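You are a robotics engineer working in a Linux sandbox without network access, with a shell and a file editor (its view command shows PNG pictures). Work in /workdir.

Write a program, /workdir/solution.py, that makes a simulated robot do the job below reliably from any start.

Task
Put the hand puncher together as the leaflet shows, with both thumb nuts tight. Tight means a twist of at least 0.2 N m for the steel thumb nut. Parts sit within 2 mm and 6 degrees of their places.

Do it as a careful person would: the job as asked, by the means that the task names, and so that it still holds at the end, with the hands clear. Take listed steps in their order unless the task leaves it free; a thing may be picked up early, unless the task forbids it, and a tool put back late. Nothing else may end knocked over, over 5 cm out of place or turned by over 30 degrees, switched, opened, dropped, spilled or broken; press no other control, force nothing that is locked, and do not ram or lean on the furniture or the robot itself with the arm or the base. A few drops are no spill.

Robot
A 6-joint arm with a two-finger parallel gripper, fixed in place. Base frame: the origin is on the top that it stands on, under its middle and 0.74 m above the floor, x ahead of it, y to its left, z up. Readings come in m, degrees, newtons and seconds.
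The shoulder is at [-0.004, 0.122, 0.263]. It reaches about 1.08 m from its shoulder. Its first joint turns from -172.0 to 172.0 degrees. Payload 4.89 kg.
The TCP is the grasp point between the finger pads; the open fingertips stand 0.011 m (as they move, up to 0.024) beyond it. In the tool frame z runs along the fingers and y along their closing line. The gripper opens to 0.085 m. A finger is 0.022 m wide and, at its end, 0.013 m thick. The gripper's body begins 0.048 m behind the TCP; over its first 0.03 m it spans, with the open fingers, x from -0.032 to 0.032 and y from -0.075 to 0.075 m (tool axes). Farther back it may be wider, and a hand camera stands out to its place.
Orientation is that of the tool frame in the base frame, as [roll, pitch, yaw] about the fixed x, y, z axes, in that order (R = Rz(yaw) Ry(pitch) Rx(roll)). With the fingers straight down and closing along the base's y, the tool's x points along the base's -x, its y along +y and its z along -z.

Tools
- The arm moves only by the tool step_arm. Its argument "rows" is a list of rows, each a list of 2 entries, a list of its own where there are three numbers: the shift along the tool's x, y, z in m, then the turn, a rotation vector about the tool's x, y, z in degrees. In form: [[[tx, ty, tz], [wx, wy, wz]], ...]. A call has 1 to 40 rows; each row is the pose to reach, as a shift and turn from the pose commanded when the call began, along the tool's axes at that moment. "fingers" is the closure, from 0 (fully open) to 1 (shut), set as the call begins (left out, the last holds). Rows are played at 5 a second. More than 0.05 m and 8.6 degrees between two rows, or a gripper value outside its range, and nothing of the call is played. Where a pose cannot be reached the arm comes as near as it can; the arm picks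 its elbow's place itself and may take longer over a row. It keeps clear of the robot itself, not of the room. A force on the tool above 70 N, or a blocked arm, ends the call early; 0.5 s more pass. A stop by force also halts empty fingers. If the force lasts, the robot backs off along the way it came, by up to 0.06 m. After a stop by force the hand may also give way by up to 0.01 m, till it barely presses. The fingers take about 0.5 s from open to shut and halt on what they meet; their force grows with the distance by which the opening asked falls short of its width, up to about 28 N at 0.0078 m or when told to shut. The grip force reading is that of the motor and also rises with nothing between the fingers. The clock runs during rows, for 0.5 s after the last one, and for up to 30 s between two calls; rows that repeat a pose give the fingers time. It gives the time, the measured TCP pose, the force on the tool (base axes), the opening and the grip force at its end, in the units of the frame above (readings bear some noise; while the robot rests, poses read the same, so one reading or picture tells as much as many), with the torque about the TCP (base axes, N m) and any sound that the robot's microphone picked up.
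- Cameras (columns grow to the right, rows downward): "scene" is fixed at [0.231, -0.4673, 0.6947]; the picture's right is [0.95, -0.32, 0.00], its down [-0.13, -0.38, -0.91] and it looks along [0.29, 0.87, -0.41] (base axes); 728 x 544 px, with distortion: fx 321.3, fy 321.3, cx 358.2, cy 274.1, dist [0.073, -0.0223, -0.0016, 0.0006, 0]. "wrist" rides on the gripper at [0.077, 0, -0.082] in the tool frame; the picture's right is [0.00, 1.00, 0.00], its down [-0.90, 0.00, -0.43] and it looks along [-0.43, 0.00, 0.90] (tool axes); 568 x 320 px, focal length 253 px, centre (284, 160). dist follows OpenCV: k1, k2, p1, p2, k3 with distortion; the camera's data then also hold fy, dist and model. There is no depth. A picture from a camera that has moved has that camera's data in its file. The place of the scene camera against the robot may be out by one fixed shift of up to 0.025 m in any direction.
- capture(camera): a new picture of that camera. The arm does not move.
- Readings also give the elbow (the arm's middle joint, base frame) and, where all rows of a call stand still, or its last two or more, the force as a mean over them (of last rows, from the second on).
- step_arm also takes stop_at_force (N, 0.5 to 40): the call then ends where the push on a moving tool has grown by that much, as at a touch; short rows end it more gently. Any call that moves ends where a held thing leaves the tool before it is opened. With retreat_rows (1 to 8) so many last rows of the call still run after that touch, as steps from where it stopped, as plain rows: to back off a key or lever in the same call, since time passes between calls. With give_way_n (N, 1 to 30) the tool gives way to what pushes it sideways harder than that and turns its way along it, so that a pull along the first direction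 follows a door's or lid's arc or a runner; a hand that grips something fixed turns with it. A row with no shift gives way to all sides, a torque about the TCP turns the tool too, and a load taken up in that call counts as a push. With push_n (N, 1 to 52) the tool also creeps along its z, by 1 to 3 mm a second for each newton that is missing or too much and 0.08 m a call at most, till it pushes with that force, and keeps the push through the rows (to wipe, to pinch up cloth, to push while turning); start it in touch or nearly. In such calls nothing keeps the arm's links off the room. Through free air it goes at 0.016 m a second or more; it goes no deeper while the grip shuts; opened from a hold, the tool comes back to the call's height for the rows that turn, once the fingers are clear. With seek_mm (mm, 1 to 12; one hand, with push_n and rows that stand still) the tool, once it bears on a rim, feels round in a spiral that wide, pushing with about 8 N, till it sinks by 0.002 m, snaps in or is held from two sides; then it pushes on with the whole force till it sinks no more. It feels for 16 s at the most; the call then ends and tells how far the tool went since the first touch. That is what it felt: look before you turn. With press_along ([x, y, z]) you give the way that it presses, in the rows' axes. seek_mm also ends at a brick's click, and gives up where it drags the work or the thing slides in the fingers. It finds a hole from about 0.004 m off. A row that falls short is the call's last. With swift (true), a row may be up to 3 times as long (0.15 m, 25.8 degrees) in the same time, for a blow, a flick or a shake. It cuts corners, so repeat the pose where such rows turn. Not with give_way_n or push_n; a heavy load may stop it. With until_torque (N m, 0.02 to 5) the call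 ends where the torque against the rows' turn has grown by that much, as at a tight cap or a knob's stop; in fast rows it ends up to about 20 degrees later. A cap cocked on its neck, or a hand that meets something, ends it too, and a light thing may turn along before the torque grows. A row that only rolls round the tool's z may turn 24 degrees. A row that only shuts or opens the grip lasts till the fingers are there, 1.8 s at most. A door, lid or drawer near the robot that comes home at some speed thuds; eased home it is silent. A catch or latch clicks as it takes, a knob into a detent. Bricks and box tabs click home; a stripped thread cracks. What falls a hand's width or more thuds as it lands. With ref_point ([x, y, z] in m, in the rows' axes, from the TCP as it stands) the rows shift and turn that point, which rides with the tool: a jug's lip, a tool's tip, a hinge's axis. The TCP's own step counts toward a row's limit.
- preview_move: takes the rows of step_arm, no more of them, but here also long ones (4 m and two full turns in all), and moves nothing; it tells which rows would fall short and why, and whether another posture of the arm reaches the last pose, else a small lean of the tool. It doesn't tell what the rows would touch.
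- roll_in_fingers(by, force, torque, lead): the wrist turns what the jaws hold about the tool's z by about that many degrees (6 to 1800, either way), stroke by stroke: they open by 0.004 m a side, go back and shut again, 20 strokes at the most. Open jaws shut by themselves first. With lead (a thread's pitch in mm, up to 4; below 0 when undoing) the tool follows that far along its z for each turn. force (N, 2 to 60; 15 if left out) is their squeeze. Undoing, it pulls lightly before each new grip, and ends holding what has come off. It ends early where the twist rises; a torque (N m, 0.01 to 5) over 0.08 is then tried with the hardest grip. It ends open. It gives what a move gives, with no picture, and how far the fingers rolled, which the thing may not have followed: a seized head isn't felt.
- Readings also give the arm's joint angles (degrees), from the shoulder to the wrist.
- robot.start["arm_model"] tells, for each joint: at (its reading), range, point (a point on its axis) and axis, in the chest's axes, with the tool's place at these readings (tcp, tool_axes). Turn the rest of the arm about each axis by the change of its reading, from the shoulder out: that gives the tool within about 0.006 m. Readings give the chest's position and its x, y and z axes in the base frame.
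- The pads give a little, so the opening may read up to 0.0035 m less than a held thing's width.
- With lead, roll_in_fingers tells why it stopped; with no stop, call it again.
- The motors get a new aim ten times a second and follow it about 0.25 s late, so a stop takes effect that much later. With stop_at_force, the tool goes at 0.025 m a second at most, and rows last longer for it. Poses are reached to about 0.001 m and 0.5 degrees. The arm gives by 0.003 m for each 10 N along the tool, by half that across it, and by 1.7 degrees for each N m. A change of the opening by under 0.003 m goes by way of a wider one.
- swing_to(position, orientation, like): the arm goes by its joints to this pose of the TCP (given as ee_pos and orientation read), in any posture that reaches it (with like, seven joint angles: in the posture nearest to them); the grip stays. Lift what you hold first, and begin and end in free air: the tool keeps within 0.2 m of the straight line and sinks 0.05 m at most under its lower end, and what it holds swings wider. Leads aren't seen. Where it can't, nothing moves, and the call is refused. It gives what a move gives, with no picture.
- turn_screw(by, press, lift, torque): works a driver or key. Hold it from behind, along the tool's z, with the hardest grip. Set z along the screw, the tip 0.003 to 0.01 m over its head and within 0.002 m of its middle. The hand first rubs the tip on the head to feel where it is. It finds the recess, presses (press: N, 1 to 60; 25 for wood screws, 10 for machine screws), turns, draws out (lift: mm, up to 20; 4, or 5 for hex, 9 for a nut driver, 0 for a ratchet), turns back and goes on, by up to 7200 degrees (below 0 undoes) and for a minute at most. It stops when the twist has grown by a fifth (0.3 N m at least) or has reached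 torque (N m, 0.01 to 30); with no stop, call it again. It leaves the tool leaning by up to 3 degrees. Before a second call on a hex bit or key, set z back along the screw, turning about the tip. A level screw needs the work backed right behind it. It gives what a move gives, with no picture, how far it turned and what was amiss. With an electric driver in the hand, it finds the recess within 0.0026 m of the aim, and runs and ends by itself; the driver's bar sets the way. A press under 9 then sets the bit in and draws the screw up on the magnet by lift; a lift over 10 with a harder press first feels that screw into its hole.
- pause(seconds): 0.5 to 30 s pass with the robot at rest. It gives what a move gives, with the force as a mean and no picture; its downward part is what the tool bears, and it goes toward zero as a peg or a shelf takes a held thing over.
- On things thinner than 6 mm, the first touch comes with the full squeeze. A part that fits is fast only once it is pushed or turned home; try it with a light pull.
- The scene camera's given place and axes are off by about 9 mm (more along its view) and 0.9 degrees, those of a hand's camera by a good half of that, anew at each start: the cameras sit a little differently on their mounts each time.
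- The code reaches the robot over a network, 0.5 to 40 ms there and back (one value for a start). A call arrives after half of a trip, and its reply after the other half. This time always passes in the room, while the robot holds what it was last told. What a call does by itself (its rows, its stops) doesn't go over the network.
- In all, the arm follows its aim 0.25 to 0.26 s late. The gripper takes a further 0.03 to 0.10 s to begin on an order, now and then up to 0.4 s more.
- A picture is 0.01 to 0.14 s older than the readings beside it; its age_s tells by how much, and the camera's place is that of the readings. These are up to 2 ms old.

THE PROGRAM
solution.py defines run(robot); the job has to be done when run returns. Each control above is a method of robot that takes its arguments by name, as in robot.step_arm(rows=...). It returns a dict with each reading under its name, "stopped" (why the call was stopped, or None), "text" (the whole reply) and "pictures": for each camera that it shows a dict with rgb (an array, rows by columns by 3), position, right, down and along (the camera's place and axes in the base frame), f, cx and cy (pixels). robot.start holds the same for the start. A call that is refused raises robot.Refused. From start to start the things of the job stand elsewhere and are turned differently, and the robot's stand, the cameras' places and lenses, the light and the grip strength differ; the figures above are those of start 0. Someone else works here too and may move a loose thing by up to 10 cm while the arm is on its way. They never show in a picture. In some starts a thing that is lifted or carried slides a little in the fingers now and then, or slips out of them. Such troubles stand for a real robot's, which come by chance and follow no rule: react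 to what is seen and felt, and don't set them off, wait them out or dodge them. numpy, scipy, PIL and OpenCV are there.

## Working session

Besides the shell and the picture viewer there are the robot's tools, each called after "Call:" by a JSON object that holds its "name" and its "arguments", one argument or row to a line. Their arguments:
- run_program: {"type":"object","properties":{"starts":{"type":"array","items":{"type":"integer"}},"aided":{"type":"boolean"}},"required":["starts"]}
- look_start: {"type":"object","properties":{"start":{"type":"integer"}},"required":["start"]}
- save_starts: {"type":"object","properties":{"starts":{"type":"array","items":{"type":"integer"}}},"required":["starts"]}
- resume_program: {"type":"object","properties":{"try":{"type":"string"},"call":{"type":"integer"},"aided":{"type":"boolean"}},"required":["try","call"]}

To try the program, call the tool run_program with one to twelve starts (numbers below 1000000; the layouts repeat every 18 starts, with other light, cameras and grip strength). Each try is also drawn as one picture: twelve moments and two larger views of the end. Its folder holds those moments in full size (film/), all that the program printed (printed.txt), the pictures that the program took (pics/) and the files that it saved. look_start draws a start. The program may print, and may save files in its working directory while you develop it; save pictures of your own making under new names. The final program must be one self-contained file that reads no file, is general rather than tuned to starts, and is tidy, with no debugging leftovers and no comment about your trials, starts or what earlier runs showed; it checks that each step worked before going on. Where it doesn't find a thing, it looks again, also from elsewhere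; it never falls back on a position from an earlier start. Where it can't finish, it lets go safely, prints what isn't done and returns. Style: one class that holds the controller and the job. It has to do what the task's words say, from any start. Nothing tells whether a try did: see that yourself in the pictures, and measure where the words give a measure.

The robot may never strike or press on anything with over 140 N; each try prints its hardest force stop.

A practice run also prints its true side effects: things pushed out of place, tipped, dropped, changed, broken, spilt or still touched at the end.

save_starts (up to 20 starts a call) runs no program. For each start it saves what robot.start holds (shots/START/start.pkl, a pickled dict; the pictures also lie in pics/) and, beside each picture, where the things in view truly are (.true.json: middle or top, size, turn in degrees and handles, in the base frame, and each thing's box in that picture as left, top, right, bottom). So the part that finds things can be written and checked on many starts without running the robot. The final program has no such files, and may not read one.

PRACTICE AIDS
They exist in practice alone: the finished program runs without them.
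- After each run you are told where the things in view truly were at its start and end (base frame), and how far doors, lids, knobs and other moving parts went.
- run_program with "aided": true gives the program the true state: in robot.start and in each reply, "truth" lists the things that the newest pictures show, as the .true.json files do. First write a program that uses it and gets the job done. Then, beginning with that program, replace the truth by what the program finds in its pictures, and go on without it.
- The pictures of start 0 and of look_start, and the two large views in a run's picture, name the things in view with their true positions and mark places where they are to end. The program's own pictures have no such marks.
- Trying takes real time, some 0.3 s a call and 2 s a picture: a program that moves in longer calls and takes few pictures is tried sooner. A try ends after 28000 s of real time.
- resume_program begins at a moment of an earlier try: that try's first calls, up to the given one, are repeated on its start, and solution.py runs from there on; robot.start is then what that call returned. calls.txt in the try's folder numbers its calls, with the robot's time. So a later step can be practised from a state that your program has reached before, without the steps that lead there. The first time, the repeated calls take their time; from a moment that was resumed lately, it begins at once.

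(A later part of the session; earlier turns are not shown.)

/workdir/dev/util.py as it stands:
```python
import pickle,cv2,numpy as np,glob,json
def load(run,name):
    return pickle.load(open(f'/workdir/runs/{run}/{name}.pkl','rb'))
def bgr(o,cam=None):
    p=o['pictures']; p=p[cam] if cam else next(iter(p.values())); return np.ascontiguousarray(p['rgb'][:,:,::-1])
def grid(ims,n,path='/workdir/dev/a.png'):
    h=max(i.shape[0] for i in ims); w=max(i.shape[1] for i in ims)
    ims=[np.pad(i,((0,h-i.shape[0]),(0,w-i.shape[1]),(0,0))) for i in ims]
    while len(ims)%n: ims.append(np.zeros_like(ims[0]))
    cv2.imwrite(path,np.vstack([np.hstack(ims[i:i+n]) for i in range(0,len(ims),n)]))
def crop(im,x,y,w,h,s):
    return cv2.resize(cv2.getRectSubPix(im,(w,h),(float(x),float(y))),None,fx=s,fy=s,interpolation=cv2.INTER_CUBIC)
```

```bash
cd /workdir && cat src/35_finding.py; cat dev/lib.py
```

```text
# ---------------------------------------------------------------- finding things by colour

CONVINCING = 0.4


def ramp(x, zero, one):
    return np.clip((x - zero) / (one - zero), 0, 1)


def tones(view):
    """Warmth, magenta and lightness of each pixel, in hundredths of a natural logarithm."""
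    red, green, blue = np.moveaxis(100 * np.log(cv2.GaussianBlur(view.rgb.astype(np.float32), (0, 0), 1.0) + 8), 2, 0)
    return np.dstack([red - blue, (red + blue) / 2 - green, green])


def cloth_tone(views):
    """The tones of the table cloth: the largest dark surface in views from high up."""
    pixels = np.vstack([tones(view)[view.free > 0][::7] for view in views])
    rough = np.median(pixels[pixels[:, 2] < np.percentile(pixels[:, 2], 35)], 0)
    return np.median(pixels[(abs(pixels - rough) < [6, 4, 40]).all(1)], 0)


def classify(view, cloth):
    """Notes how well each pixel agrees with each material."""
    warm, magenta, light = np.moveaxis(tones(view) - np.float32(cloth), 2, 0)
    bare = ramp(abs(warm), 14, 8) * ramp(magenta, -5, -2.5) * ramp(light, 55, 35) * ramp(light, -70, -50)
    plain = ramp(warm, -16, -8) * ramp(warm, 28, 18) * (1 - bare)
    brass = np.maximum(ramp(magenta, -19, -26) * ramp(warm, 25, 45), ramp(warm, 80, 100) * ramp(magenta, 0, -10))
    view.colour = {"cloth": bare,
                   "red": ramp(magenta, 8, 18) * ramp(warm, 30, 60),
                   "wood": ramp(warm, 18, 28) * ramp(magenta, 0, -5) * (1 - brass),
                   "brass": np.maximum(brass, 0.6 * ramp(light, 110, 135) * ramp(warm, 45, 30)),
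                   "blue": ramp(warm, -4, -14) * ramp(warm, -75, -60) * ramp(magenta, -2, -5) * ramp(light, 95, 75),
                   "white": plain * ramp(light, 60, 85),
                   "steel": plain * (0.4 + 0.6 * ramp(light, -35, -5)),
                   "black": plain * (0.4 + 0.6 * ramp(light, 25, -5))}


def outline(view, points):
    """The pixels inside the convex outline of some points."""
    mask = np.zeros(view.free.shape, np.uint8)
    ahead = points[(points - view.p) @ view.R[:, 2] > 0.015]
    if len(ahead) > 2:
        cv2.fillConvexPoly(mask, cv2.convexHull(np.int32(np.round(8 * project(view, ahead)))), 1, shift=3)
    return mask


def silhouette(view, thing, first=0):
    return np.max([outline(view, hull @ thing.R.T + thing.p) for hull in thing.shape.hulls[first:]], axis=0)


def grown(mask, pixels):
    return cv2.dilate(mask, cv2.getStructuringElement(cv2.MORPH_ELLIPSE, (2 * int(round(pixels)) + 1,) * 2))


def map_table(views):
    """The cells of the table top that show bare cloth, and those along its rim."""
    xs, ys = np.arange(-0.1, 1.4, 0.005), np.arange(-1.2, 1.0, 0.005)
    cells = grid(xs, ys, [0.0]).reshape(len(xs), len(ys), 3)
    seen = [sample(cv2.blur(view.colour["cloth"], (3, 3)) * view.free, project(view, cells)) > 0.8 for view in views]
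    patches = ndimage.label(ndimage.binary_opening(np.any(seen, axis=0), iterations=2))[0]
    bare = patches == 1 + np.bincount(patches.ravel())[1:].argmax()
    rim = bare & ~ndimage.binary_erosion(bare)
    return Record(cells=cells[bare], rim=cells[rim], to_rim=KDTree(cells[rim]).query)


def clues(kind, views, table, known):
    """For each view: how well its pixels suit the kind, and which of them may show it at all."""
    colour, plain = SHAPES[kind].colour, {"white", "steel", "black"}
    out = []
    for view in views:
        usable = view.free * (outline(view, table.rim) if table else 1)
        for thing in known:
            alike = thing.shape.colour == colour or {thing.shape.colour, colour} <= plain
            if thing.kind == "leaflet" or alike:
                usable = usable * (1 - grown(silhouette(view, thing), 5 if thing.kind == "leaflet" else 2))
            elif thing.kind == "base" and colour in plain:
                usable = usable * (1 - grown(silhouette(view, thing, first=1), 2))
        usable = usable.astype(np.float32)
        out.append(Record(view=view, usable=usable, suits=(view.colour[colour] * usable).astype(np.float32)))
    return out


def agreement(thing, clue_list, others):
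    """From 0 to 1: how well the colours and edges in the pictures bear out a thing's pose."""
    totals = np.zeros((2, 2))
    for clue in clue_list:
        view = clue.view
        inner = silhouette(view, thing)
        ring = grown(inner, max(2, 0.003 * view.f / norm(view.p - centre(thing)))) - inner
        for row, mask in enumerate((inner, ring)):
            totals[row] += clue.suits[mask > 0].sum(), clue.usable[mask > 0].sum()
    inner, ring = totals[:, 0] / (totals[:, 1] + [40, 20])
    return 0.5 * (inner - ring) + 0.5 * support([thing], [clue.view for clue in clue_list], others)


@lru_cache(maxsize=None)
def stencil(kind):
    """Points in and round the broad face of a large thing, weighted +1 inside and against that outside."""
    model = body(kind, np.eye(3), np.zeros(3))
    count = np.arange(233)
    shares = np.column_stack([(count + 0.5) / 233, (count * 144 + 0.5) % 233 / 233])
    if kind == "leaflet":
        corner, end, _, top = np.array(LEAFLET_FACE) * MM
        points = corner + (shares * 1.2 - 0.1) @ [end - corner, top - corner]
    else:
        span = model.shape.size[:2] + 2 * min(0.3 * model.shape.size[1], 0.03)
        points = np.column_stack([(shares - 0.5) * span, np.full(233, 0.007)])
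    inside = distance(points, model) < 0.5 * MM
    return points, np.where(inside, 1 / inside.sum(), -0.7 / (~inside).sum())


def search_large(kind, clue_list, places, tilting=False):
    """The pose that best covers the kind's colour, by a random search that narrows round the best tries."""
    points, weights = stencil(kind)
    maps = [cv2.blur(clue.suits - 0.4 * clue.usable, (3, 3)) for clue in clue_list]

    def votes(spots):
        return sum(sample(image, project(clue.view, spots)) for clue, image in zip(clue_list, maps))

    def axes(poses):
        return Rotation.from_euler("xyz", poses[:, 3:], degrees=True).as_matrix()

    random = np.random.default_rng(0)
    eye = np.mean([clue.view.p for clue in clue_list], axis=0)
    likely = places[votes(places + points[weights > 0].mean(0) * UP + 0.005 * UP * tilting) > 0]
    if not len(likely):
        return None
    poses = np.zeros((4000, 6))
    poses[:, :3] = likely[random.integers(len(likely), size=len(poses))] + 0.007 * UP * tilting
    poses[:, 5] = random.uniform(0, 360, len(poses))
    length = SHAPES[kind].size[0]
    doubt = np.array([0.08 * length, 0.08 * length, 0.006 * tilting, 5 * tilting, 3 * tilting, 8])
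    for scale, keep in ((1, 60), (0.7, 20), (0.5, 10), (0.35, 6), (0.25, 4), (0.15, 1)):
        worth = votes(points @ axes(poses).transpose(0, 2, 1) + poses[:, None, :3]) @ weights
        if kind == "leaflet":
            worth -= 10 * (((eye - poses[:, :3]) * axes(poses)[:, :, 1]).sum(1) > 0)
        best = poses[np.argsort(-worth)[:keep]]
        poses = np.vstack([best, np.repeat(best, 900 // keep, 0) + scale * doubt * random.normal(size=(900 // keep * keep, 6))])
    return body(kind, axes(best)[0], best[0, :3])


def find_large(kind, views, table, known, places):
    """The base, board, leaflet, strip or bar, with its `score`; None if its colour is nowhere."""
    clue_list = clues(kind, views, table, known)
    tilting = kind in ("strip", "bar")
    rough = search_large(kind, clue_list, places, tilting)
    if not rough:
        return None
    found = []
    for yaw in (0,) if kind == "leaflet" else (0, 180):
        guess = centred(kind, rough.R @ turn(UP, yaw), centre(rough))
        level = turn(UP, heading(guess.R[:, 0]))
        floors = {ground(point, known) for point in np.linspace(guess.p - 0.01 * guess.R[:, 1], guess.p + 0.01 * guess.R[:, 1], 3)}
        guesses = [(body(kind, level, guess.p * FLAT + floor * UP), RESTING, 0) for floor in (floors if tilting else [0])]
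        if tilting:
            guesses.append((guess, stiffness(6, [3, 8, 8], guess.R), 0.02))
        for start, ties, price in guesses:
            thing = fit(start, views, known, ties, (12, 9, 6, 4, 3, 2, 1.5, 1, 1)[2 * tilting:])
            thing.score = agreement(thing, clue_list, known) - price
            found.append(thing)
    return max(found, key=lambda thing: thing.score)


def bulk(kind):
    """The middle and the radius of a round part's thickest drum."""
    _, _, radius, z0, z1 = SHAPES[kind].drums[0]
    return (z0 + z1) / 2 * UP, radius


def thickest(part):
    return part.p + part.R @ bulk(part.kind)[0]


def blob_votes(kind, clue_list, spots):
    """How much the pictures look like a lone patch of the part's colour and size at each spot."""
    total, weight = 0, 0.6
    for clue in clue_list:
        view = clue.view
        radius = bulk(kind)[1] * view.f / norm(view.p - spots.mean(0)).clip(0.08, max(view.p[2] * 1.15, 0.1))
        both = np.dstack([clue.suits, clue.usable])
        inner, outer = (cv2.GaussianBlur(both, (0, 0), k * radius) for k in (0.55, 1.5))
        patch = inner[..., 0] / (inner[..., 1] + 0.05) - outer[..., 0] / (outer[..., 1] + 0.05)
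        votes = sample(np.dstack([patch * inner[..., 1], inner[..., 1]]), project(view, spots))
        total, weight = total + votes[:, 0], weight + votes[:, 1]
    return total / weight


def stances(kind, floors, uneven, height):
    """The ways in which a round part may stand or lie, as (axes, height of its bulk, ties, price)."""
    middle, radius = bulk(kind)
    around = range(0, 360 if kind == "pin" else 180, 30)
    for floor in floors:
        yield np.eye(3), floor + middle[2], RESTING, 0
        if kind == "pin":
            yield turn([1, 0, 0], 180), floor + SHAPES[kind].size[2] - middle[2], RESTING, 0.01
    for floor in floors:
        for way in around:
            yield turn(along(way), 90), floor + radius, stiffness([20, 20, 0.5], [3, 3, 20]), 0.02
    if uneven:
        for slant, way in [(0, 0)] + [(slant, way) for slant in (25, 55) for way in range(0, 360, 45)]:
            yield turn(along(way), slant), height, LOOSE, 0.03


def find_round(kind, clue_list, known, near, reach, enough=1.0):
    """The best-fitting pose of a round part within reach of a point, with its `score`."""
    middle, radius = bulk(kind)
    spots = near * FLAT + grid(spread(-reach, reach, MM), spread(-reach, reach, MM), np.arange(6, 70, 2) * MM)
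    votes = blob_votes(kind, clue_list, spots)
    peak = spots[votes.argmax()]
    floors = sorted({ground(peak + offset, known) for offset in [np.zeros(3), *circle(0, 0, 0, radius * 0.4, 4)[0]]})
    uneven = len({ground(peak + offset, known) for offset in [np.zeros(3), *circle(0, 0, 0, radius + 0.004, 12)[0]]}) > 1
    views = [clue.view for clue in clue_list]
    best = None
    for R, height, ties, price in stances(kind, floors, uneven, peak[2]):
        spot = spots[np.argmax(votes - 1e3 * abs(spots[:, 2] - height))] * FLAT + height * UP
        thing = fit(body(kind, R, spot - R @ middle), views, known, ties, (3, 2, 1.5, 1, 1))
        thing.score = agreement(thing, clue_list, known) - price
        if not best or thing.score > best.score:
            best = thing
        if best.score > enough:
            break
    return best


def find_small(wanted, views, table, known):
    """The loose round parts in the views, at most as many of each kind as wanted."""
    region = ConvexHull(table.rim[:, :2]).equations
    low, high = table.rim.min(0), table.rim.max(0)
    spots = grid(np.arange(low[0], high[0], 0.005), np.arange(low[1], high[1], 0.005), [0.0])
    spots = spots[(spots[:, :2] @ region[:, :2].T + region[:, 2] < 0).all(1) & (norm(spots) > 0.25)]
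    spots = (spots + np.arange(8, 70, 7)[:, None, None] * MM * UP).reshape(-1, 3)
    candidates = []
    for kind, count in wanted.items():
        clue_list = clues(kind, views, table, known)
        votes = blob_votes(kind, clue_list, spots)
        for _ in range(count + 3):
            peak = spots[votes.argmax()]
            if votes.max() < 0.12:
                break
            votes[norm((spots - peak) * FLAT) < 0.02] = 0
            seeing = sorted((clue for clue in clue_list if sample(clue.usable, project(clue.view, peak[None]))[0] > 0.5),
                            key=lambda clue: norm(clue.view.p - peak))
            if seeing:
                candidates.append(find_round(kind, seeing[:4], known, peak, 0.008, enough=0.7))
    found = []
    for thing in sorted(candidates, key=lambda thing: -thing.score):
        taken = any(distance(thickest(thing), other) < 0.006 for other in found)
        if thing.score > CONVINCING and not taken and sum(other.kind == thing.kind for other in found) < wanted[thing.kind]:
            found.append(thing)
    return found
import glob,pickle,sys,os
sys.path.insert(0,'/workdir/dev')
from util import *
exec(compile(''.join(open(f).read() for f in sorted(glob.glob('/workdir/src/*.py'))),'/workdir/dev/all.py','exec'))
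open('/workdir/dev/all.py','w').write(''.join(open(f).read() for f in sorted(glob.glob('/workdir/src/*.py'))))
from util import grid as tile
exec('def grid(*axes):\n    return np.stack(np.meshgrid(*axes, indexing="ij"), -1).reshape(-1, len(axes))')
np.set_printoptions(precision=3, suppress=True, linewidth=170)
STARTS=[0,1,2,3,4,5,7,9,10,11,14,16]
NAMES={'hand punch base':'base','stop strip':'strip','guide bar':'bar','punch die':'die','rubber spring':'spring','punch pin':'pin','steel thumb nut':'nut','punch parts board':'board','leaflet':'leaflet'}
def dataset(s,run='007'):
    V={};T={}
    for f in sorted(glob.glob(f'/workdir/runs/{run}_start{s}/*.pkl')):
        n=os.path.basename(f)[:-4]; o=pickle.load(open(f,'rb'))
        for t in o.get('truth',[]):
            if t['name'] in NAMES: T[(t['name'],tuple(np.round(t['centre'],2)))]=t
        if 'wrist' in o['pictures']:
            st=o['state']; v=prepare(o['pictures']['wrist'],st['opening'],np.array(st['ee_pos']),Rotation.from_euler('xyz',st['orientation'],degrees=True).as_matrix()); v.name=n; mount(v,np.zeros(6),12); V[n]=v
    B=[]
    for t in T.values():
        k=NAMES[t['name']]
        if k in SHAPES: b=centred(k,turn(UP,t['yaw']),np.array(t['centre'])); b.tilt=t['tilt']; b.t=t; B.append(b)
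    return V,B
def draw(v,things,s=2,around=None,size=(120,120),mask=False,occl=True):
    im=cv2.resize(np.ascontiguousarray(v.rgb[:,:,::-1]),None,fx=s,fy=s,interpolation=cv2.INTER_CUBIC)
    if mask:
        c,_=cv2.findContours(cv2.resize(v.free,None,fx=s,fy=s,interpolation=0),cv2.RETR_LIST,cv2.CHAIN_APPROX_NONE); cv2.drawContours(im,c,-1,(255,255,0),1)
    for t in things:
        for a in seen_edges(v,t,[o for o in things if o is not t] if occl else [])[1]: cv2.circle(im,tuple((((a+.5)*s-.5)*16).astype(int)),14,(0,255,0),-1,cv2.LINE_AA,4)
    if around is not None:
        u=(project(v,around)+.5)*s; im=cv2.getRectSubPix(im,(int(size[0]*s),int(size[1]*s)),(float(round(u[0]))+.5,float(round(u[1]))+.5))
    return im
class Fake:
    Refused=KeyError
    start=dict(ee_pos=[.6,0,.15],orientation=[180,0,180],opening=.085,stopped=None)
def restore(path):
    a=Assembler(Fake()); d=pickle.load(open(path,'rb')); vars(a).update(d)
    for t in a.loose+a.scenery+a.slots+[a.base]: t.shape=SHAPES[t.kind]
    return a
def blame(pose,opening,things,held=None):
    return ' '.join('%s %.1f'%(n,1000*c) for n,c in [('table',clearance(pose,opening,[],held))]+[(t.kind,clearance(pose,opening,[t],held,-1)) for t in things] if c<.004)
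```

```bash
cd /workdir && sed -n 120,400p runs/009_start27/log.txt | grep -v "locate_base\|choose_grasp" | cut -c1-170 | head -90; cat runs/009_start27/printed.txt
```

```text
#424 1349s seated ok | support 0.72 nut 0.72 t2/0 d[0.6 -0.2 2.0] off [-0.1  -0.37  1.48] cpu0
#428 1356s seated ok | support 0.75 nut 0.75 t0/0 d[0.5 0.2 0.3] off [-0.49 -0.92 -0.17] cpu0
#434 1427s     roll_in_fingers  None 295.0 [0.4 0.  0.3]
#435 1472s     roll_in_fingers  the twist at the wrist rose to the torque asked for 386.0 [0.3 0.7 0.7]
#441 1481s seated ok | support 0.82 nut 0.82 t0/0 d[1.1 1.0 0.2] off [-0.67 -0.54 -0.21] cpu0
#445 1491s inspect spring 0.91 t0/0 d[0.3 -0.1 -0.0] r0.67 cpu2
#453 1505s see_held [-0.69  0.01 -0.16] [-0.01  3.31  0.  ] model: spring t0/0 d[-0.3 -0.2 -0.0] open 18.6 cpu0
#453 1505s pick support 0.84 open 18.6 spring t0/0 d[-0.3 -0.2 -0.0] arm [ 0.16 -0.4  -0.93] cpu0
#456 1511s see_held [-1.37 -0.04  1.18] [-0.01  2.56  0.  ] model: spring t0/0 d[-0.5 0.8 0.4] open 18.6 cpu0
#461 1526s set_down at [ 536.2  -395.3    -0.11] tilt 0 low 0.4 cpu0
#466 1539s inspect spring 0.91 t0/0 d[-0.1 0.7 -0.0] r0.67 cpu2
#474 1553s see_held [-1.07  0.01  0.52] [-0.03 -1.3  -0.  ] model: spring t0/1 d[-0.2 0.1 -0.0] open 18.2 cpu0
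#474 1553s pick support 0.84 open 18.2 spring t0/1 d[-0.2 0.1 -0.0] arm [ 0.19 -0.8   0.27] cpu0
#477 1560s see_held [-1.29  0.01 -0.05] [-0.    3.03  0.  ] model: spring t0/1 d[-0.3 -0.4 -0.2] open 18.2 cpu0
#480 1565s lower_into True [-0.62  0.36 -0.64] cpu0
#487 1576s seated ok | support 0.87 spring 0.87 t1/0 d[0.7 0.6 -0.7] off [-0.6   1.24 -0.69] cpu0
#491 1585s inspect spring 0.91 t0/0 d[0.0 0.8 -0.0] r0.75 cpu2
#499 1610s see_held [-1.44  0.04  0.38] [-0.01 -1.13 -0.  ] model: spring t1/0 d[-0.1 0.5 -1.0] open 18.4 cpu0
#499 1610s pick support 0.82 open 18.4 spring t1/0 d[-0.1 0.5 -1.0] arm [-0.11 -0.13 -0.03] cpu0
#502 1617s see_held [-1.84 -0.07  0.65] [-0.01 -1.34 -0.  ] model: spring t0/1 d[-0.4 -0.0 -0.5] open 18.4 cpu0
#505 1626s     step_arm seek stopped in row 2: it sank and bears again, or is held from two sides;   [-0.5 -1.1 -0.2]
#506 1627s lower_into True [-0.1   2.32 -0.65] cpu0
#513 1638s seated ok | support 0.89 spring 0.89 t1/0 d[0.3 -0.6 -1.2] off [-0.18  0.59 -1.21] cpu0
#517 1645s inspect pin 0.47 t0/0 d[-1.5 -2.9 0.3] r0.57 cpu2
#523 1657s PRINT Setback: the pin is not between the fingers.
#532 1671s overview base t0/0 d[-0.0 0.5 -0.1] y-0.1, leaflet 0.78 t0/0 d[-0.9 -3.6 -0.5] y-0.1, board 0.84 t0/0 d[-1.1 -0.0 -0.5] y0.0 cpu4
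#536 1680s seated None | support 0.20 !!pin 0.20 t1/0 d[61.5 108.3 31.7] off [-0.72 -0.59 -0.39] cpu0
#550 1698s survey leaflet 0.76 t0/0 d[-0.2 -4.2 -0.5] y0.1, board 0.90 t0/0 d[-0.3 0.1 -0.5] y0.1, pin 0.73 t0/0 d[-0.7 -0.3 0.3], pin 0.72 t0/0 d[-0.8 -1.7 0.3] cpu13
#554 1717s inspect pin 0.46 t0/0 d[-0.9 -3.4 0.3] r0.57 cpu2
#560 1729s PRINT Setback: the pin is not between the fingers.
#569 1743s overview base t0/0 d[-0.1 0.7 -0.1] y0.1, leaflet 0.77 t0/0 d[-1.0 -3.0 -0.5] y-0.1, board 0.84 t0/0 d[-0.9 0.3 -0.5] y0.0 cpu4
#573 1753s seated None | support 0.17 !!pin 0.17 t1/0 d[61.5 108.5 31.9] off [-0.65 -0.25 -0.25] cpu0
#587 1769s survey leaflet 0.78 t0/0 d[0.0 -3.5 -0.5] y0.1, board 0.89 t0/0 d[-0.3 0.2 -0.5] y0.0, pin 0.79 t0/0 d[0.1 -1.2 0.3], pin 0.75 t0/0 d[-0.3 -0.5 0.3] cpu13
#591 1788s inspect pin 0.76 t0/0 d[-0.3 -0.4 0.3] r0.57 cpu2
#597 1798s see_held [-0.57 -0.04  0.78] [ 0.09  0.48 -0.  ] model: pin t0/0 d[0.1 -0.3 0.3] open 28.0 cpu0
#597 1798s pick support 0.69 open 28.0 pin t0/0 d[0.1 -0.3 0.3] arm [ 0.24 -0.35 -0.25] cpu0
#600 1804s see_held [-0.45 -0.05  1.04] [ 0.05  0.61 -0.  ] model: pin t0/1 d[-0.2 -0.2 0.2] open 28.0 cpu0
#603 1815s lower_into True [ 0.18 -0.31  0.42] cpu0
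#610 1825s seated ok | support 0.82 pin 0.82 t1/0 d[0.4 -0.1 -0.4] off [ 0.17  0.18 -0.5 ] cpu0
#614 1833s inspect pin 0.43 t0/0 d[-1.9 -2.2 0.3] r0.77 cpu2
#621 1846s see_held [-1.27  0.27 -0.62] [0.17 0.18 0.01] model: pin t0/0 d[-1.1 -0.4 0.3] open 27.2 cpu0
#621 1846s pick support 0.35 open 27.2 pin t0/0 d[-1.1 -0.4 0.3] arm [-0.55 -0.33 -1.03] cpu0
#624 1854s see_held [-1.42  0.29  0.12] [0.11 0.09 0.01] model: pin t0/0 d[-0.3 -0.8 0.4] open 27.2 cpu0
#627 1875s     step_arm seek stopped in row 2: it sank and bears again, or is held from two sides;   [0.8 0.1 0.7]
#628 1876s lower_into True [ 1.94 -0.32  0.14] cpu0
#635 1886s seated ok | support 0.81 pin 0.81 t1/0 d[-0.2 -0.2 -0.6] off [ 0.19 -0.79 -0.65] cpu0
#639 1894s PRINT The hand puncher is assembled and both nuts are tight.
Setback: the die is no longer in the fingers.
Setback: the strip is no longer in the fingers.
Setback: the pin is not between the fingers.
Setback: the pin is not between the fingers.
The hand puncher is assembled and both nuts are tight.
```

```bash
cd /workdir && grep -v "locate_base" runs/009_start19/log.txt | cut -c1-200 | head -150
```

```text
#8 12s overview !!base t0/0 d[5.2 15.5 -0.1] y-0.3, leaflet 0.82 t0 at [ 792.2  -305.91  132.5 ], !!board 0.77 t0/0 d[-1.8 16.9 -0.5] y0.1 cpu3
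#16 32s calibrate_camera [-9.69 -0.49 -3.25] [-0.09 -0.75 -0.22] base t0/0 d[0.6 0.2 -0.1] y-0.5 cpu1
#28 50s survey leaflet 0.84 t0/0 d[2.9 -1.4 -0.5] y0.1, board 0.78 t0/0 d[0.2 0.4 -0.5] y0.1, strip 0.79 t4/6 d[-0.5 -0.2 0.8] y-0.2, bar 0.79 t5/6 d[-0.3 0.5 1.0] y0.3, spring 0.82 t0/0 d[0.7 0.1 0.0
#32 81s inspect die 0.85 t0/0 d[0.4 -0.0 -0.5] r0.80 cpu2
#32 81s choose_grasp direct True lean 0 slant 0 open 36 cost 0.02 cpu1
#38 94s PRINT Setback: the die is not between the fingers.
#47 109s overview base t0/0 d[0.6 0.2 -0.1] y-0.2, leaflet 0.82 t0/0 d[1.8 -1.8 -0.5] y0.1, board 0.75 t0/0 d[0.4 0.2 -0.5] y0.1 cpu3
#51 119s seated None | support 0.55 !!die 0.55 t0/0 d[-265.7 143.4 -1.4] off [-1.03 -0.35 -3.34] cpu0
#65 135s survey leaflet 0.85 t0/0 d[2.2 -1.7 -0.5] y0.1, board 0.77 t0/0 d[0.2 0.3 -0.5] y0.1, strip 0.79 t5/6 d[-0.1 0.1 0.4] y-0.2, bar 0.81 t4/6 d[-0.2 0.3 0.2] y0.4, spring 0.84 t0/0 d[-0.1 -0.3 0
#69 170s inspect die 0.88 t0/0 d[0.1 0.5 -0.5] r0.82 cpu2
#69 170s choose_grasp direct True lean 0 slant 0 open 36 cost 0.02 cpu1
#77 184s see_held [-0.43  0.05 -0.09] [-0.01 -1.13 -0.  ] model: die t0/0 d[-0.4 0.5 -0.5] open 21.4 cpu0
#77 184s pick support 0.77 open 21.4 die t0/0 d[-0.4 0.5 -0.5] arm [-0.48 -0.14  0.11] cpu0
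#80 192s see_held [-0.05  0.01 -0.81] [-0.01 -1.7  -0.  ] model: die t0/0 d[0.2 -0.2 -0.4] open 21.4 cpu0
#84 200s     step_arm seek stopped in row 2: it sank and bears again, or is held from two sides;   [-1.   0.2  1.3]
#85 201s lower_into True [ 0.32 -0.25 -0.33] cpu0
#92 212s seated ok | support 0.87 die 0.87 t1/0 d[0.4 0.4 -0.9] off [ 0.49 -0.4  -0.77] cpu0
#96 220s inspect die 0.84 t0/0 d[0.6 -0.3 -0.5] r0.88 cpu3
#96 220s choose_grasp direct True lean 3 slant 3 open 36 cost 0.39 cpu3
#104 237s see_held [0.08 0.01 0.31] [-0.01 -0.78 -0.  ] model: die t0/0 d[0.1 -0.1 -0.5] open 21.8 cpu0
#104 237s pick support 0.76 open 21.8 die t0/0 d[0.1 -0.1 -0.5] arm [0.39 0.31 0.13] cpu0
#107 245s see_held [ 0.92 -0.01 -1.08] [-0.01 -1.3  -0.  ] model: die t0/0 d[-0.2 -0.4 0.0] open 21.8 cpu0
#112 259s set_down at [640.07  14.12   2.82] tilt 0 low 3.6 cpu0
#117 268s inspect die 0.83 t0/0 d[0.4 0.5 -0.5] r0.64 cpu2
#117 268s choose_grasp direct True lean 0 slant 0 open 36 cost 0.01 cpu2
#125 282s see_held [-0.16  0.05 -0.3 ] [ 0.01 -1.2   0.  ] model: die t0/0 d[0.4 -0.2 -0.5] open 21.1 cpu0
#125 282s pick support 0.82 open 21.1 die t0/0 d[0.4 -0.2 -0.5] arm [ 0.54  0.37 -0.09] cpu0
#128 290s see_held [-0.64  0.09 -0.13] [ 0.02  0.14 -0.  ] model: die t0/0 d[-0.1 -0.4 0.3] open 21.1 cpu0
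#131 297s lower_into True [-0.01  0.39 -0.19] cpu0
#138 308s seated ok | support 0.86 die 0.86 t0/0 d[0.3 0.5 -1.0] off [ 0.4   0.15 -0.95] cpu0
#144 319s inspect strip 0.85 t5/6 d[0.1 -0.1 0.3] y-0.2 r1.00 cpu3
#144 319s choose_grasp direct False lean 17 slant 21 open 36 cost 1.37 cpu2
#152 337s see_held [ 0.26  0.42 -0.31] [0.11 0.15 0.1 ] model: strip t5/5 d[-0.6 0.4 0.2] y0.0 open 22.0 cpu0
#152 337s pick support 0.87 open 22.0 strip t5/5 d[-0.6 0.4 0.2] y0.0 arm [ 0.22  0.73 -0.48] cpu0
#156 352s set_down at [ 474.09 -174.02    0.36] tilt 0 low 0.2 cpu0
#163 367s inspect strip 0.88 t0/0 d[0.3 0.1 -0.5] y-0.2 r0.51 cpu3
#163 367s choose_grasp direct True lean 0 slant 0 open 36 cost 0.29 cpu0
#171 382s see_held [ 0.22 -0.25 -0.68] [ 0.13  0.37 -0.21] model: strip t0/0 d[-0.2 0.9 -0.3] y-0.2 open 21.6 cpu0
#171 382s pick support 0.89 open 21.6 strip t0/0 d[-0.2 0.9 -0.3] y-0.2 arm [ 0.45  1.06 -0.72] cpu0
#172 384s     step_arm  stopped in row 9: the held thing left the tool; the commanded pose is   [0.5 0.1 0.9]
#172 384s PRINT Setback: the strip is no longer in the fingers.
#181 399s overview base t0/0 d[0.5 0.2 -0.1] y-0.2, leaflet 0.82 t0/0 d[1.6 -1.5 -0.5] y0.1, board 0.81 t0/0 d[0.4 0.6 -0.5] y0.2 cpu3
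#185 409s seated None | support 0.10 !!strip 0.10 t1/0 d[19.3 216.5 15.8] y-98.1 off [-1.18 -0.34 -1.75] cpu0
#199 425s survey leaflet 0.84 t0/0 d[2.0 -1.7 -0.5] y0.1, board 0.82 t0/0 d[0.2 0.5 -0.5] y0.1, strip 0.84 t0/0 d[1.0 0.7 -0.3] y0.0, bar 0.78 t5/6 d[-0.2 0.2 0.8] y0.4, spring 0.84 t0/0 d[1.0 -0.5 0.
#205 459s inspect strip 0.88 t0/0 d[0.5 0.4 -0.5] y-0.2 r0.50 cpu3
#205 459s choose_grasp direct True lean 0 slant 0 open 36 cost 0.60 cpu1
#214 480s see_held [-0.13 -0.01 -0.43] [0.12 0.14 0.29] model: strip t0/0 d[0.2 0.4 -0.4] y0.2 open 21.8 cpu0
#214 480s pick support 0.89 open 21.8 strip t0/0 d[0.2 0.4 -0.4] y0.2 arm [-0.33 -0.65  1.19] cpu1
#217 487s see_held [-0.29  0.29 -0.9 ] [ 0.08 -0.56  0.37] model: strip t0/0 d[-0.4 -0.1 -0.1] y0.5 open 21.8 cpu0
#220 499s lower_into True [-0.41 -0.43  0.1 ] cpu0
#227 510s seated ok | support 0.92 strip 0.92 t1/0 d[0.4 -0.3 -0.1] y0.3 off [ 0.44 -0.17  0.43] cpu0
#233 522s inspect bar 0.81 t6/6 d[0.3 0.4 0.8] y0.4 r0.94 cpu3
#233 522s choose_grasp None cpu293
#233 522s PRINT Setback: the bar cannot be grasped as it lies.
#242 568s overview base t0/0 d[0.6 -0.0 -0.1] y-0.7, leaflet 0.82 t0/0 d[1.9 -1.6 -0.5] y0.1, board 0.80 t0/0 d[0.3 0.4 -0.5] y0.2 cpu3
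#246 578s seated None | support 0.34 !!bar 0.34 t1/6 d[-444.2 163.5 22.6] y19.3 off [-0.26 -0.17 -1.43] cpu0
#260 594s survey leaflet 0.85 t0/0 d[1.8 -1.7 -0.5] y0.1, board 0.79 t0/0 d[0.3 0.4 -0.5] y0.1, bar 0.80 t5/6 d[-0.3 0.4 0.9] y0.4, spring 0.83 t0/0 d[0.2 -0.1 0.0], spring 0.81 t0/0 d[0.6 -0.1 0.0], 
#266 621s inspect bar 0.80 t5/6 d[-0.0 0.5 0.1] y0.4 r0.94 cpu3
#266 621s choose_grasp direct False lean 5 slant 0 open 72 cost 0.59 cpu1
#272 634s see_held [ 0.6   0.02 -0.15] [-0.04  0.35 -0.12] model: bar t6/6 d[-0.0 -0.5 0.2] y0.2 open 57.8 cpu0
#272 634s pick support 0.81 open 57.8 bar t6/6 d[-0.0 -0.5 0.2] y0.2 arm [-0.31  0.08  0.27] cpu0
#276 650s set_down at [ 474.99 -174.77    0.28] tilt 0 low -0.0 cpu0
#283 664s inspect bar 0.82 t1/0 d[0.4 0.5 0.8] y0.5 r0.51 cpu3
#283 664s choose_grasp direct False lean 1 slant 0 open 72 cost 0.29 cpu1
#291 680s see_held [0.07 0.08 0.09] [-0.04  0.52  0.01] model: bar t1/0 d[0.1 -0.5 0.8] y0.3 open 58.0 cpu0
#291 680s pick support 0.79 open 58.0 bar t1/0 d[0.1 -0.5 0.8] y0.3 arm [0.78 0.27 0.69] cpu0
#295 692s set_down at [ 475.06 -175.33    1.22] tilt 0 low 0.8 cpu0
#302 704s inspect bar 0.83 t1/0 d[0.3 0.1 0.9] y0.4 r0.51 cpu3
#302 704s choose_grasp direct True lean 1 slant 0 open 72 cost 0.14 cpu0
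#310 717s see_held [0.1  0.12 0.47] [-0.07  0.55  0.24] model: bar t0/0 d[-0.0 0.1 0.9] y0.8 open 57.8 cpu0
#310 717s pick support 0.87 open 57.8 bar t0/0 d[-0.0 0.1 0.9] y0.8 arm [-0.15 -0.68 -0.54] cpu0
#313 724s see_held [0.18 0.27 0.4 ] [-0.04  0.48  0.39] model: bar t0/0 d[0.4 0.3 0.6] y0.4 open 57.8 cpu0
#316 733s lower_into True [0.26 0.13 1.24] cpu0
#323 743s seated ok | support 0.82 bar 0.82 t1/0 d[0.2 -0.1 0.3] y-0.3 off [0.88 0.08 0.26] cpu0
#327 751s inspect nut 0.74 t0/0 d[0.5 -0.3 -0.5] r0.67 cpu3
#327 751s choose_grasp direct True lean 0 slant 0 open 41 cost 0.03 cpu1
#335 766s see_held [ 0.21  0.05 -1.21] [ 0.02  1.19 -0.  ] model: nut t0/2 d[0.5 -0.3 -0.5] open 26.4 cpu0
#335 766s pick support 0.69 open 26.4 nut t0/2 d[0.5 -0.3 -0.5] arm [-0.53 -0.94 -0.  ] cpu0
#338 772s see_held [-0.53 -0.01 -0.17] [ 0.02 -0.29  0.  ] model: nut t0/2 d[0.1 0.8 -0.1] open 26.4 cpu0
#341 777s lower_into True [ 0.75 -0.46  8.02] cpu0
#342 835s     roll_in_fingers  None 1080.0 [-0.1 -1.1  0.4]
#343 894s     roll_in_fingers  None 900.0 [-0.2  0.5  0.1]
#344 927s     roll_in_fingers  the twist at the wrist rose to the torque asked for 208.0 [ 0.5  0.4 -0.6]
#350 936s seated ok | support 0.79 nut 0.79 t1/0 d[0.8 -0.2 0.3] off [-0.39 -0.48 -0.23] cpu0
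#354 944s inspect nut 0.76 t0/0 d[0.5 -0.1 -0.5] r0.80 cpu2
#354 944s choose_grasp direct True lean 0 slant 0 open 41 cost 0.21 cpu1
#362 959s see_held [-0.73 -0.04  0.1 ] [ 0.    0.43 -0.  ] model: nut t0/2 d[-0.3 -0.1 -0.5] open 26.9 cpu0
#362 959s pick support 0.65 open 26.9 nut t0/2 d[-0.3 -0.1 -0.5] arm [ 0.39 -0.36 -0.  ] cpu0
#365 966s see_held [-0.72  0.05  0.14] [ 0.02  0.77 -0.  ] model: nut t0/2 d[-0.2 -0.3 -0.5] open 26.9 cpu0
#368 971s lower_into True [-0.71 -0.54  7.58] cpu0
#369 1030s     roll_in_fingers  None 980.0 [ 0.1 -0.1  0. ]
#370 1097s     roll_in_fingers  None 1080.0 [0.9 0.1 0.1]
#371 1119s     roll_in_fingers  the twist at the wrist rose to the torque asked for 110.0 [ 0.   0.3 -0.3]
#377 1128s seated ok | support 0.74 nut 0.74 t2/0 d[1.0 0.7 0.2] off [-0.19  0.14 -0.36] cpu0
#381 1134s seated ok | support 0.78 nut 0.78 t1/0 d[0.7 -0.1 1.6] off [-0.37 -0.39  1.1 ] cpu0
#387 1155s     roll_in_fingers  the twist at the wrist rose to the torque asked for 0.0 [0.4 0.1 0.4]
#393 1164s seated ok | support 0.69 nut 0.69 t1/0 d[0.5 0.3 -0.2] off [-0.72 -0.41 -0.68] cpu0
#397 1171s seated ok | support 0.73 nut 0.73 t2/0 d[1.1 0.5 1.0] off [0.01 0.3  0.51] cpu0
#403 1191s     roll_in_fingers  the twist at the wrist rose to the torque asked for 1.0 [-0.1  0.   0.1]
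#409 1201s seated ok | support 0.74 nut 0.74 t1/0 d[0.4 -0.3 -0.0] off [-0.7  -0.36 -0.56] cpu0
#413 1210s inspect spring 0.89 t0/0 d[0.6 0.5 0.0] r0.63 cpu2
#413 1210s choose_grasp direct True lean 0 slant 0 open 33 cost 0.02 cpu1
#421 1224s see_held [-0.95  0.11  0.67] [ 0.04 -1.07  0.  ] model: spring t0/0 d[0.6 0.5 0.0] open 18.8 cpu0
#421 1224s pick support 0.82 open 18.8 spring t0/0 d[0.6 0.5 0.0] arm [0.2  0.07 0.07] cpu0
#424 1230s see_held [-0.45  0.08  0.44] [ 0.01 -0.45  0.  ] model: spring t0/0 d[0.3 0.5 0.0] open 18.8 cpu0
#427 1236s lower_into True [-0.9   0.58 -0.28] cpu0
#434 1247s seated ok | support 0.86 spring 0.86 t1/0 d[-0.2 0.7 0.0] off [-0.26  0.42  0.05] cpu0
#438 1256s inspect spring 0.90 t0/0 d[-0.3 0.2 -0.0] r0.79 cpu2
#438 1256s choose_grasp direct True lean 0 slant 0 open 33 cost 0.01 cpu1
#445 1268s see_held [-0.26  0.12 -1.21] [ 0.04 -1.72  0.  ] model: spring t0/1 d[-0.3 0.1 -1.0] open 18.0 cpu0
#445 1268s pick support 0.84 open 18.0 spring t0/1 d[-0.3 0.1 -1.0] arm [ 0.96 -0.36  0.17] cpu0
#448 1276s see_held [-0.84  0.1  -0.2 ] [ 0.03 -0.86  0.  ] model: spring t0/1 d[-0.2 0.9 -0.8] open 18.0 cpu0
#451 1282s lower_into True [-0.45 -0.11 -0.53] cpu0
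#458 1293s seated ok | support 0.88 spring 0.88 t1/0 d[0.7 -0.3 -0.2] off [ 0.29 -1.07 -0.26] cpu0
#462 1299s inspect pin 0.50 t0/0 d[-0.7 -3.1 0.3] r0.53 cpu3
#462 1299s choose_grasp direct True lean 0 slant 0 open 42 cost 0.01 cpu2
#470 1312s see_held [ 1.47  0.01 -1.  ] [ 0.05 -0.12  0.  ] model: pin t0/1 d[0.4 -1.5 0.3] open 27.8 cpu0
#470 1312s pick support 0.56 open 27.8 pin t0/1 d[0.4 -1.5 0.3] arm [ 0.53 -0.17  0.65] cpu0
#473 1318s see_held [ 0.06 -0.01  0.84] [-0.    0.57 -0.  ] model: pin t0/1 d[1.0 -0.3 -0.6] open 27.8 cpu0
#478 1332s set_down at [640.68  20.95   0.13] tilt 0 low 0.1 cpu0
#483 1339s inspect pin 0.63 t0/0 d[0.6 -1.7 0.3] r0.64 cpu2
#483 1339s choose_grasp direct True lean 0 slant 0 open 42 cost 0.02 cpu2
#491 1352s see_held [-0.28  0.13  0.85] [-0.06  0.53  0.  ] model: pin t0/1 d[0.0 -0.3 0.3] open 27.7 cpu0
#491 1352s pick support 0.67 open 27.7 pin t0/1 d[0.0 -0.3 0.3] arm [ 0.28 -0.16  1.95] cpu0
#494 1358s see_held [-0.26  0.04  1.15] [-0.    1.05  0.  ] model: pin t0/1 d[0.2 -0.2 -0.5] open 27.7 cpu0
#498 1372s     step_arm seek stopped in row 2: it sank and bears again, or is held from two sides;   [ 0.3 -0.4  0.7]
#499 1374s lower_into True [-0.5  -0.91  0.19] cpu0
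#506 1384s seated ok | support 0.79 pin 0.79 t2/0 d[0.1 0.4 -0.7] off [ 0.98  0.81 -0.77] cpu0
#510 1392s inspect pin 0.47 t94/93 d[1.5 -3.7 -0.3] r0.68 cpu2
#510 1392s choose_grasp direct False lean 28 slant 66 open 42 cost 2.05 cpu6
#517 1411s see_held [-2.13  0.01  0.44] [ 0.    2.12 -0.01] model: pin t94/93 d[1.5 1.1 -0.4] open 27.7 cpu0
#517 1411s pick support 0.41 open 27.7 pin t94/93 d[1.5 1.1 -0.4] arm [ 0.71 -1.32 -0.12] cpu0
#521 1424s set_down at [ 495.79 -161.88   13.25] tilt 90 low -0.1 cpu1
#526 1436s inspect pin 0.54 t91/93 d[-0.5 -1.7 -0.2] r0.52 cpu2
#526 1436s choose_grasp direct True lean 61 slant 30 open 42 cost 1.97 cpu1
#534 1454s see_held [-0.01  0.28  0.65] [-0.1   0.74  0.06] model: pin t93/93 d[-0.2 -0.3 0.0] open 27.1 cpu0
#534 1454s pick support 0.65 open 27.1 pin t93/93 d[-0.2 -0.3 0.0] arm [-0.43  0.92  0.48] cpu0
#535 1459s PRINT Setback: step_arm was refused: row 1 steps farther than a row can; nothing moved.
#539 1470s set_down at [ 496.57 -164.33   13.66] tilt 90 low 0.1 cpu0
#549 1488s overview base t0/0 d[0.9 -0.0 -0.1] y0.3, leaflet 0.82 t0/0 d[1.8 -1.7 -0.5] y0.1, board 0.81 t0/0 d[0.5 0.4 -0.5] y0.1 cpu4
#553 1499s seated None | support 0.24 !!pin 0.24 t1/0 d[-67.1 9.3 -0.2] off [ 0.24 -0.54 -0.28] cpu0
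#567 1516s survey leaflet 0.77 t0/0 d[2.5 -1.5 -0.5] y0.1, board 0.84 t0/0 d[0.5 0.3 -0.5] y0.1, pin 0.64 t91/93 d[1.5 -1.7 -0.4] cpu12
#571 1536s inspect pin 0.64 t93/93 d[0.9 -0.7 0.3] r0.52 cpu2
#571 1536s choose_grasp direct True lean 60 slant 33 open 42 cost 1.75 cpu1
#579 1553s see_held [-0.44  0.31  0.1 ] [-0.08  0.4   0.06] model: pin t94/94 d[0.1 0.4 -0.2] open 27.7 cpu0
#579 1553s pick support 0.68 open 27.7 pin t94/94 d[0.1 0.4 -0.2] arm [-0.58 -0.3  -1.03] cpu0
#581 1557s PRINT Setback: step_arm was refused: row 1 steps farther than a row can; nothing moved.
#585 1568s set_down at [606.92 -85.2   13.11] tilt 90 low -0.3 cpu0
#594 1585s overview base t0/0 d[1.1 -0.2 -0.1] y0.3, leaflet 0.82 t0/0 d[1.9 -1.5 -0.5] y0.1, board 0.82 t0/0 d[0.3 0.4 -0.5] y0.1 cpu5
#598 1596s seated None | support 0.21 !!pin 0.21 t1/0 d[-67.1 9.7 -0.0] off [-0.   -0.19 -0.16] cpu0
```

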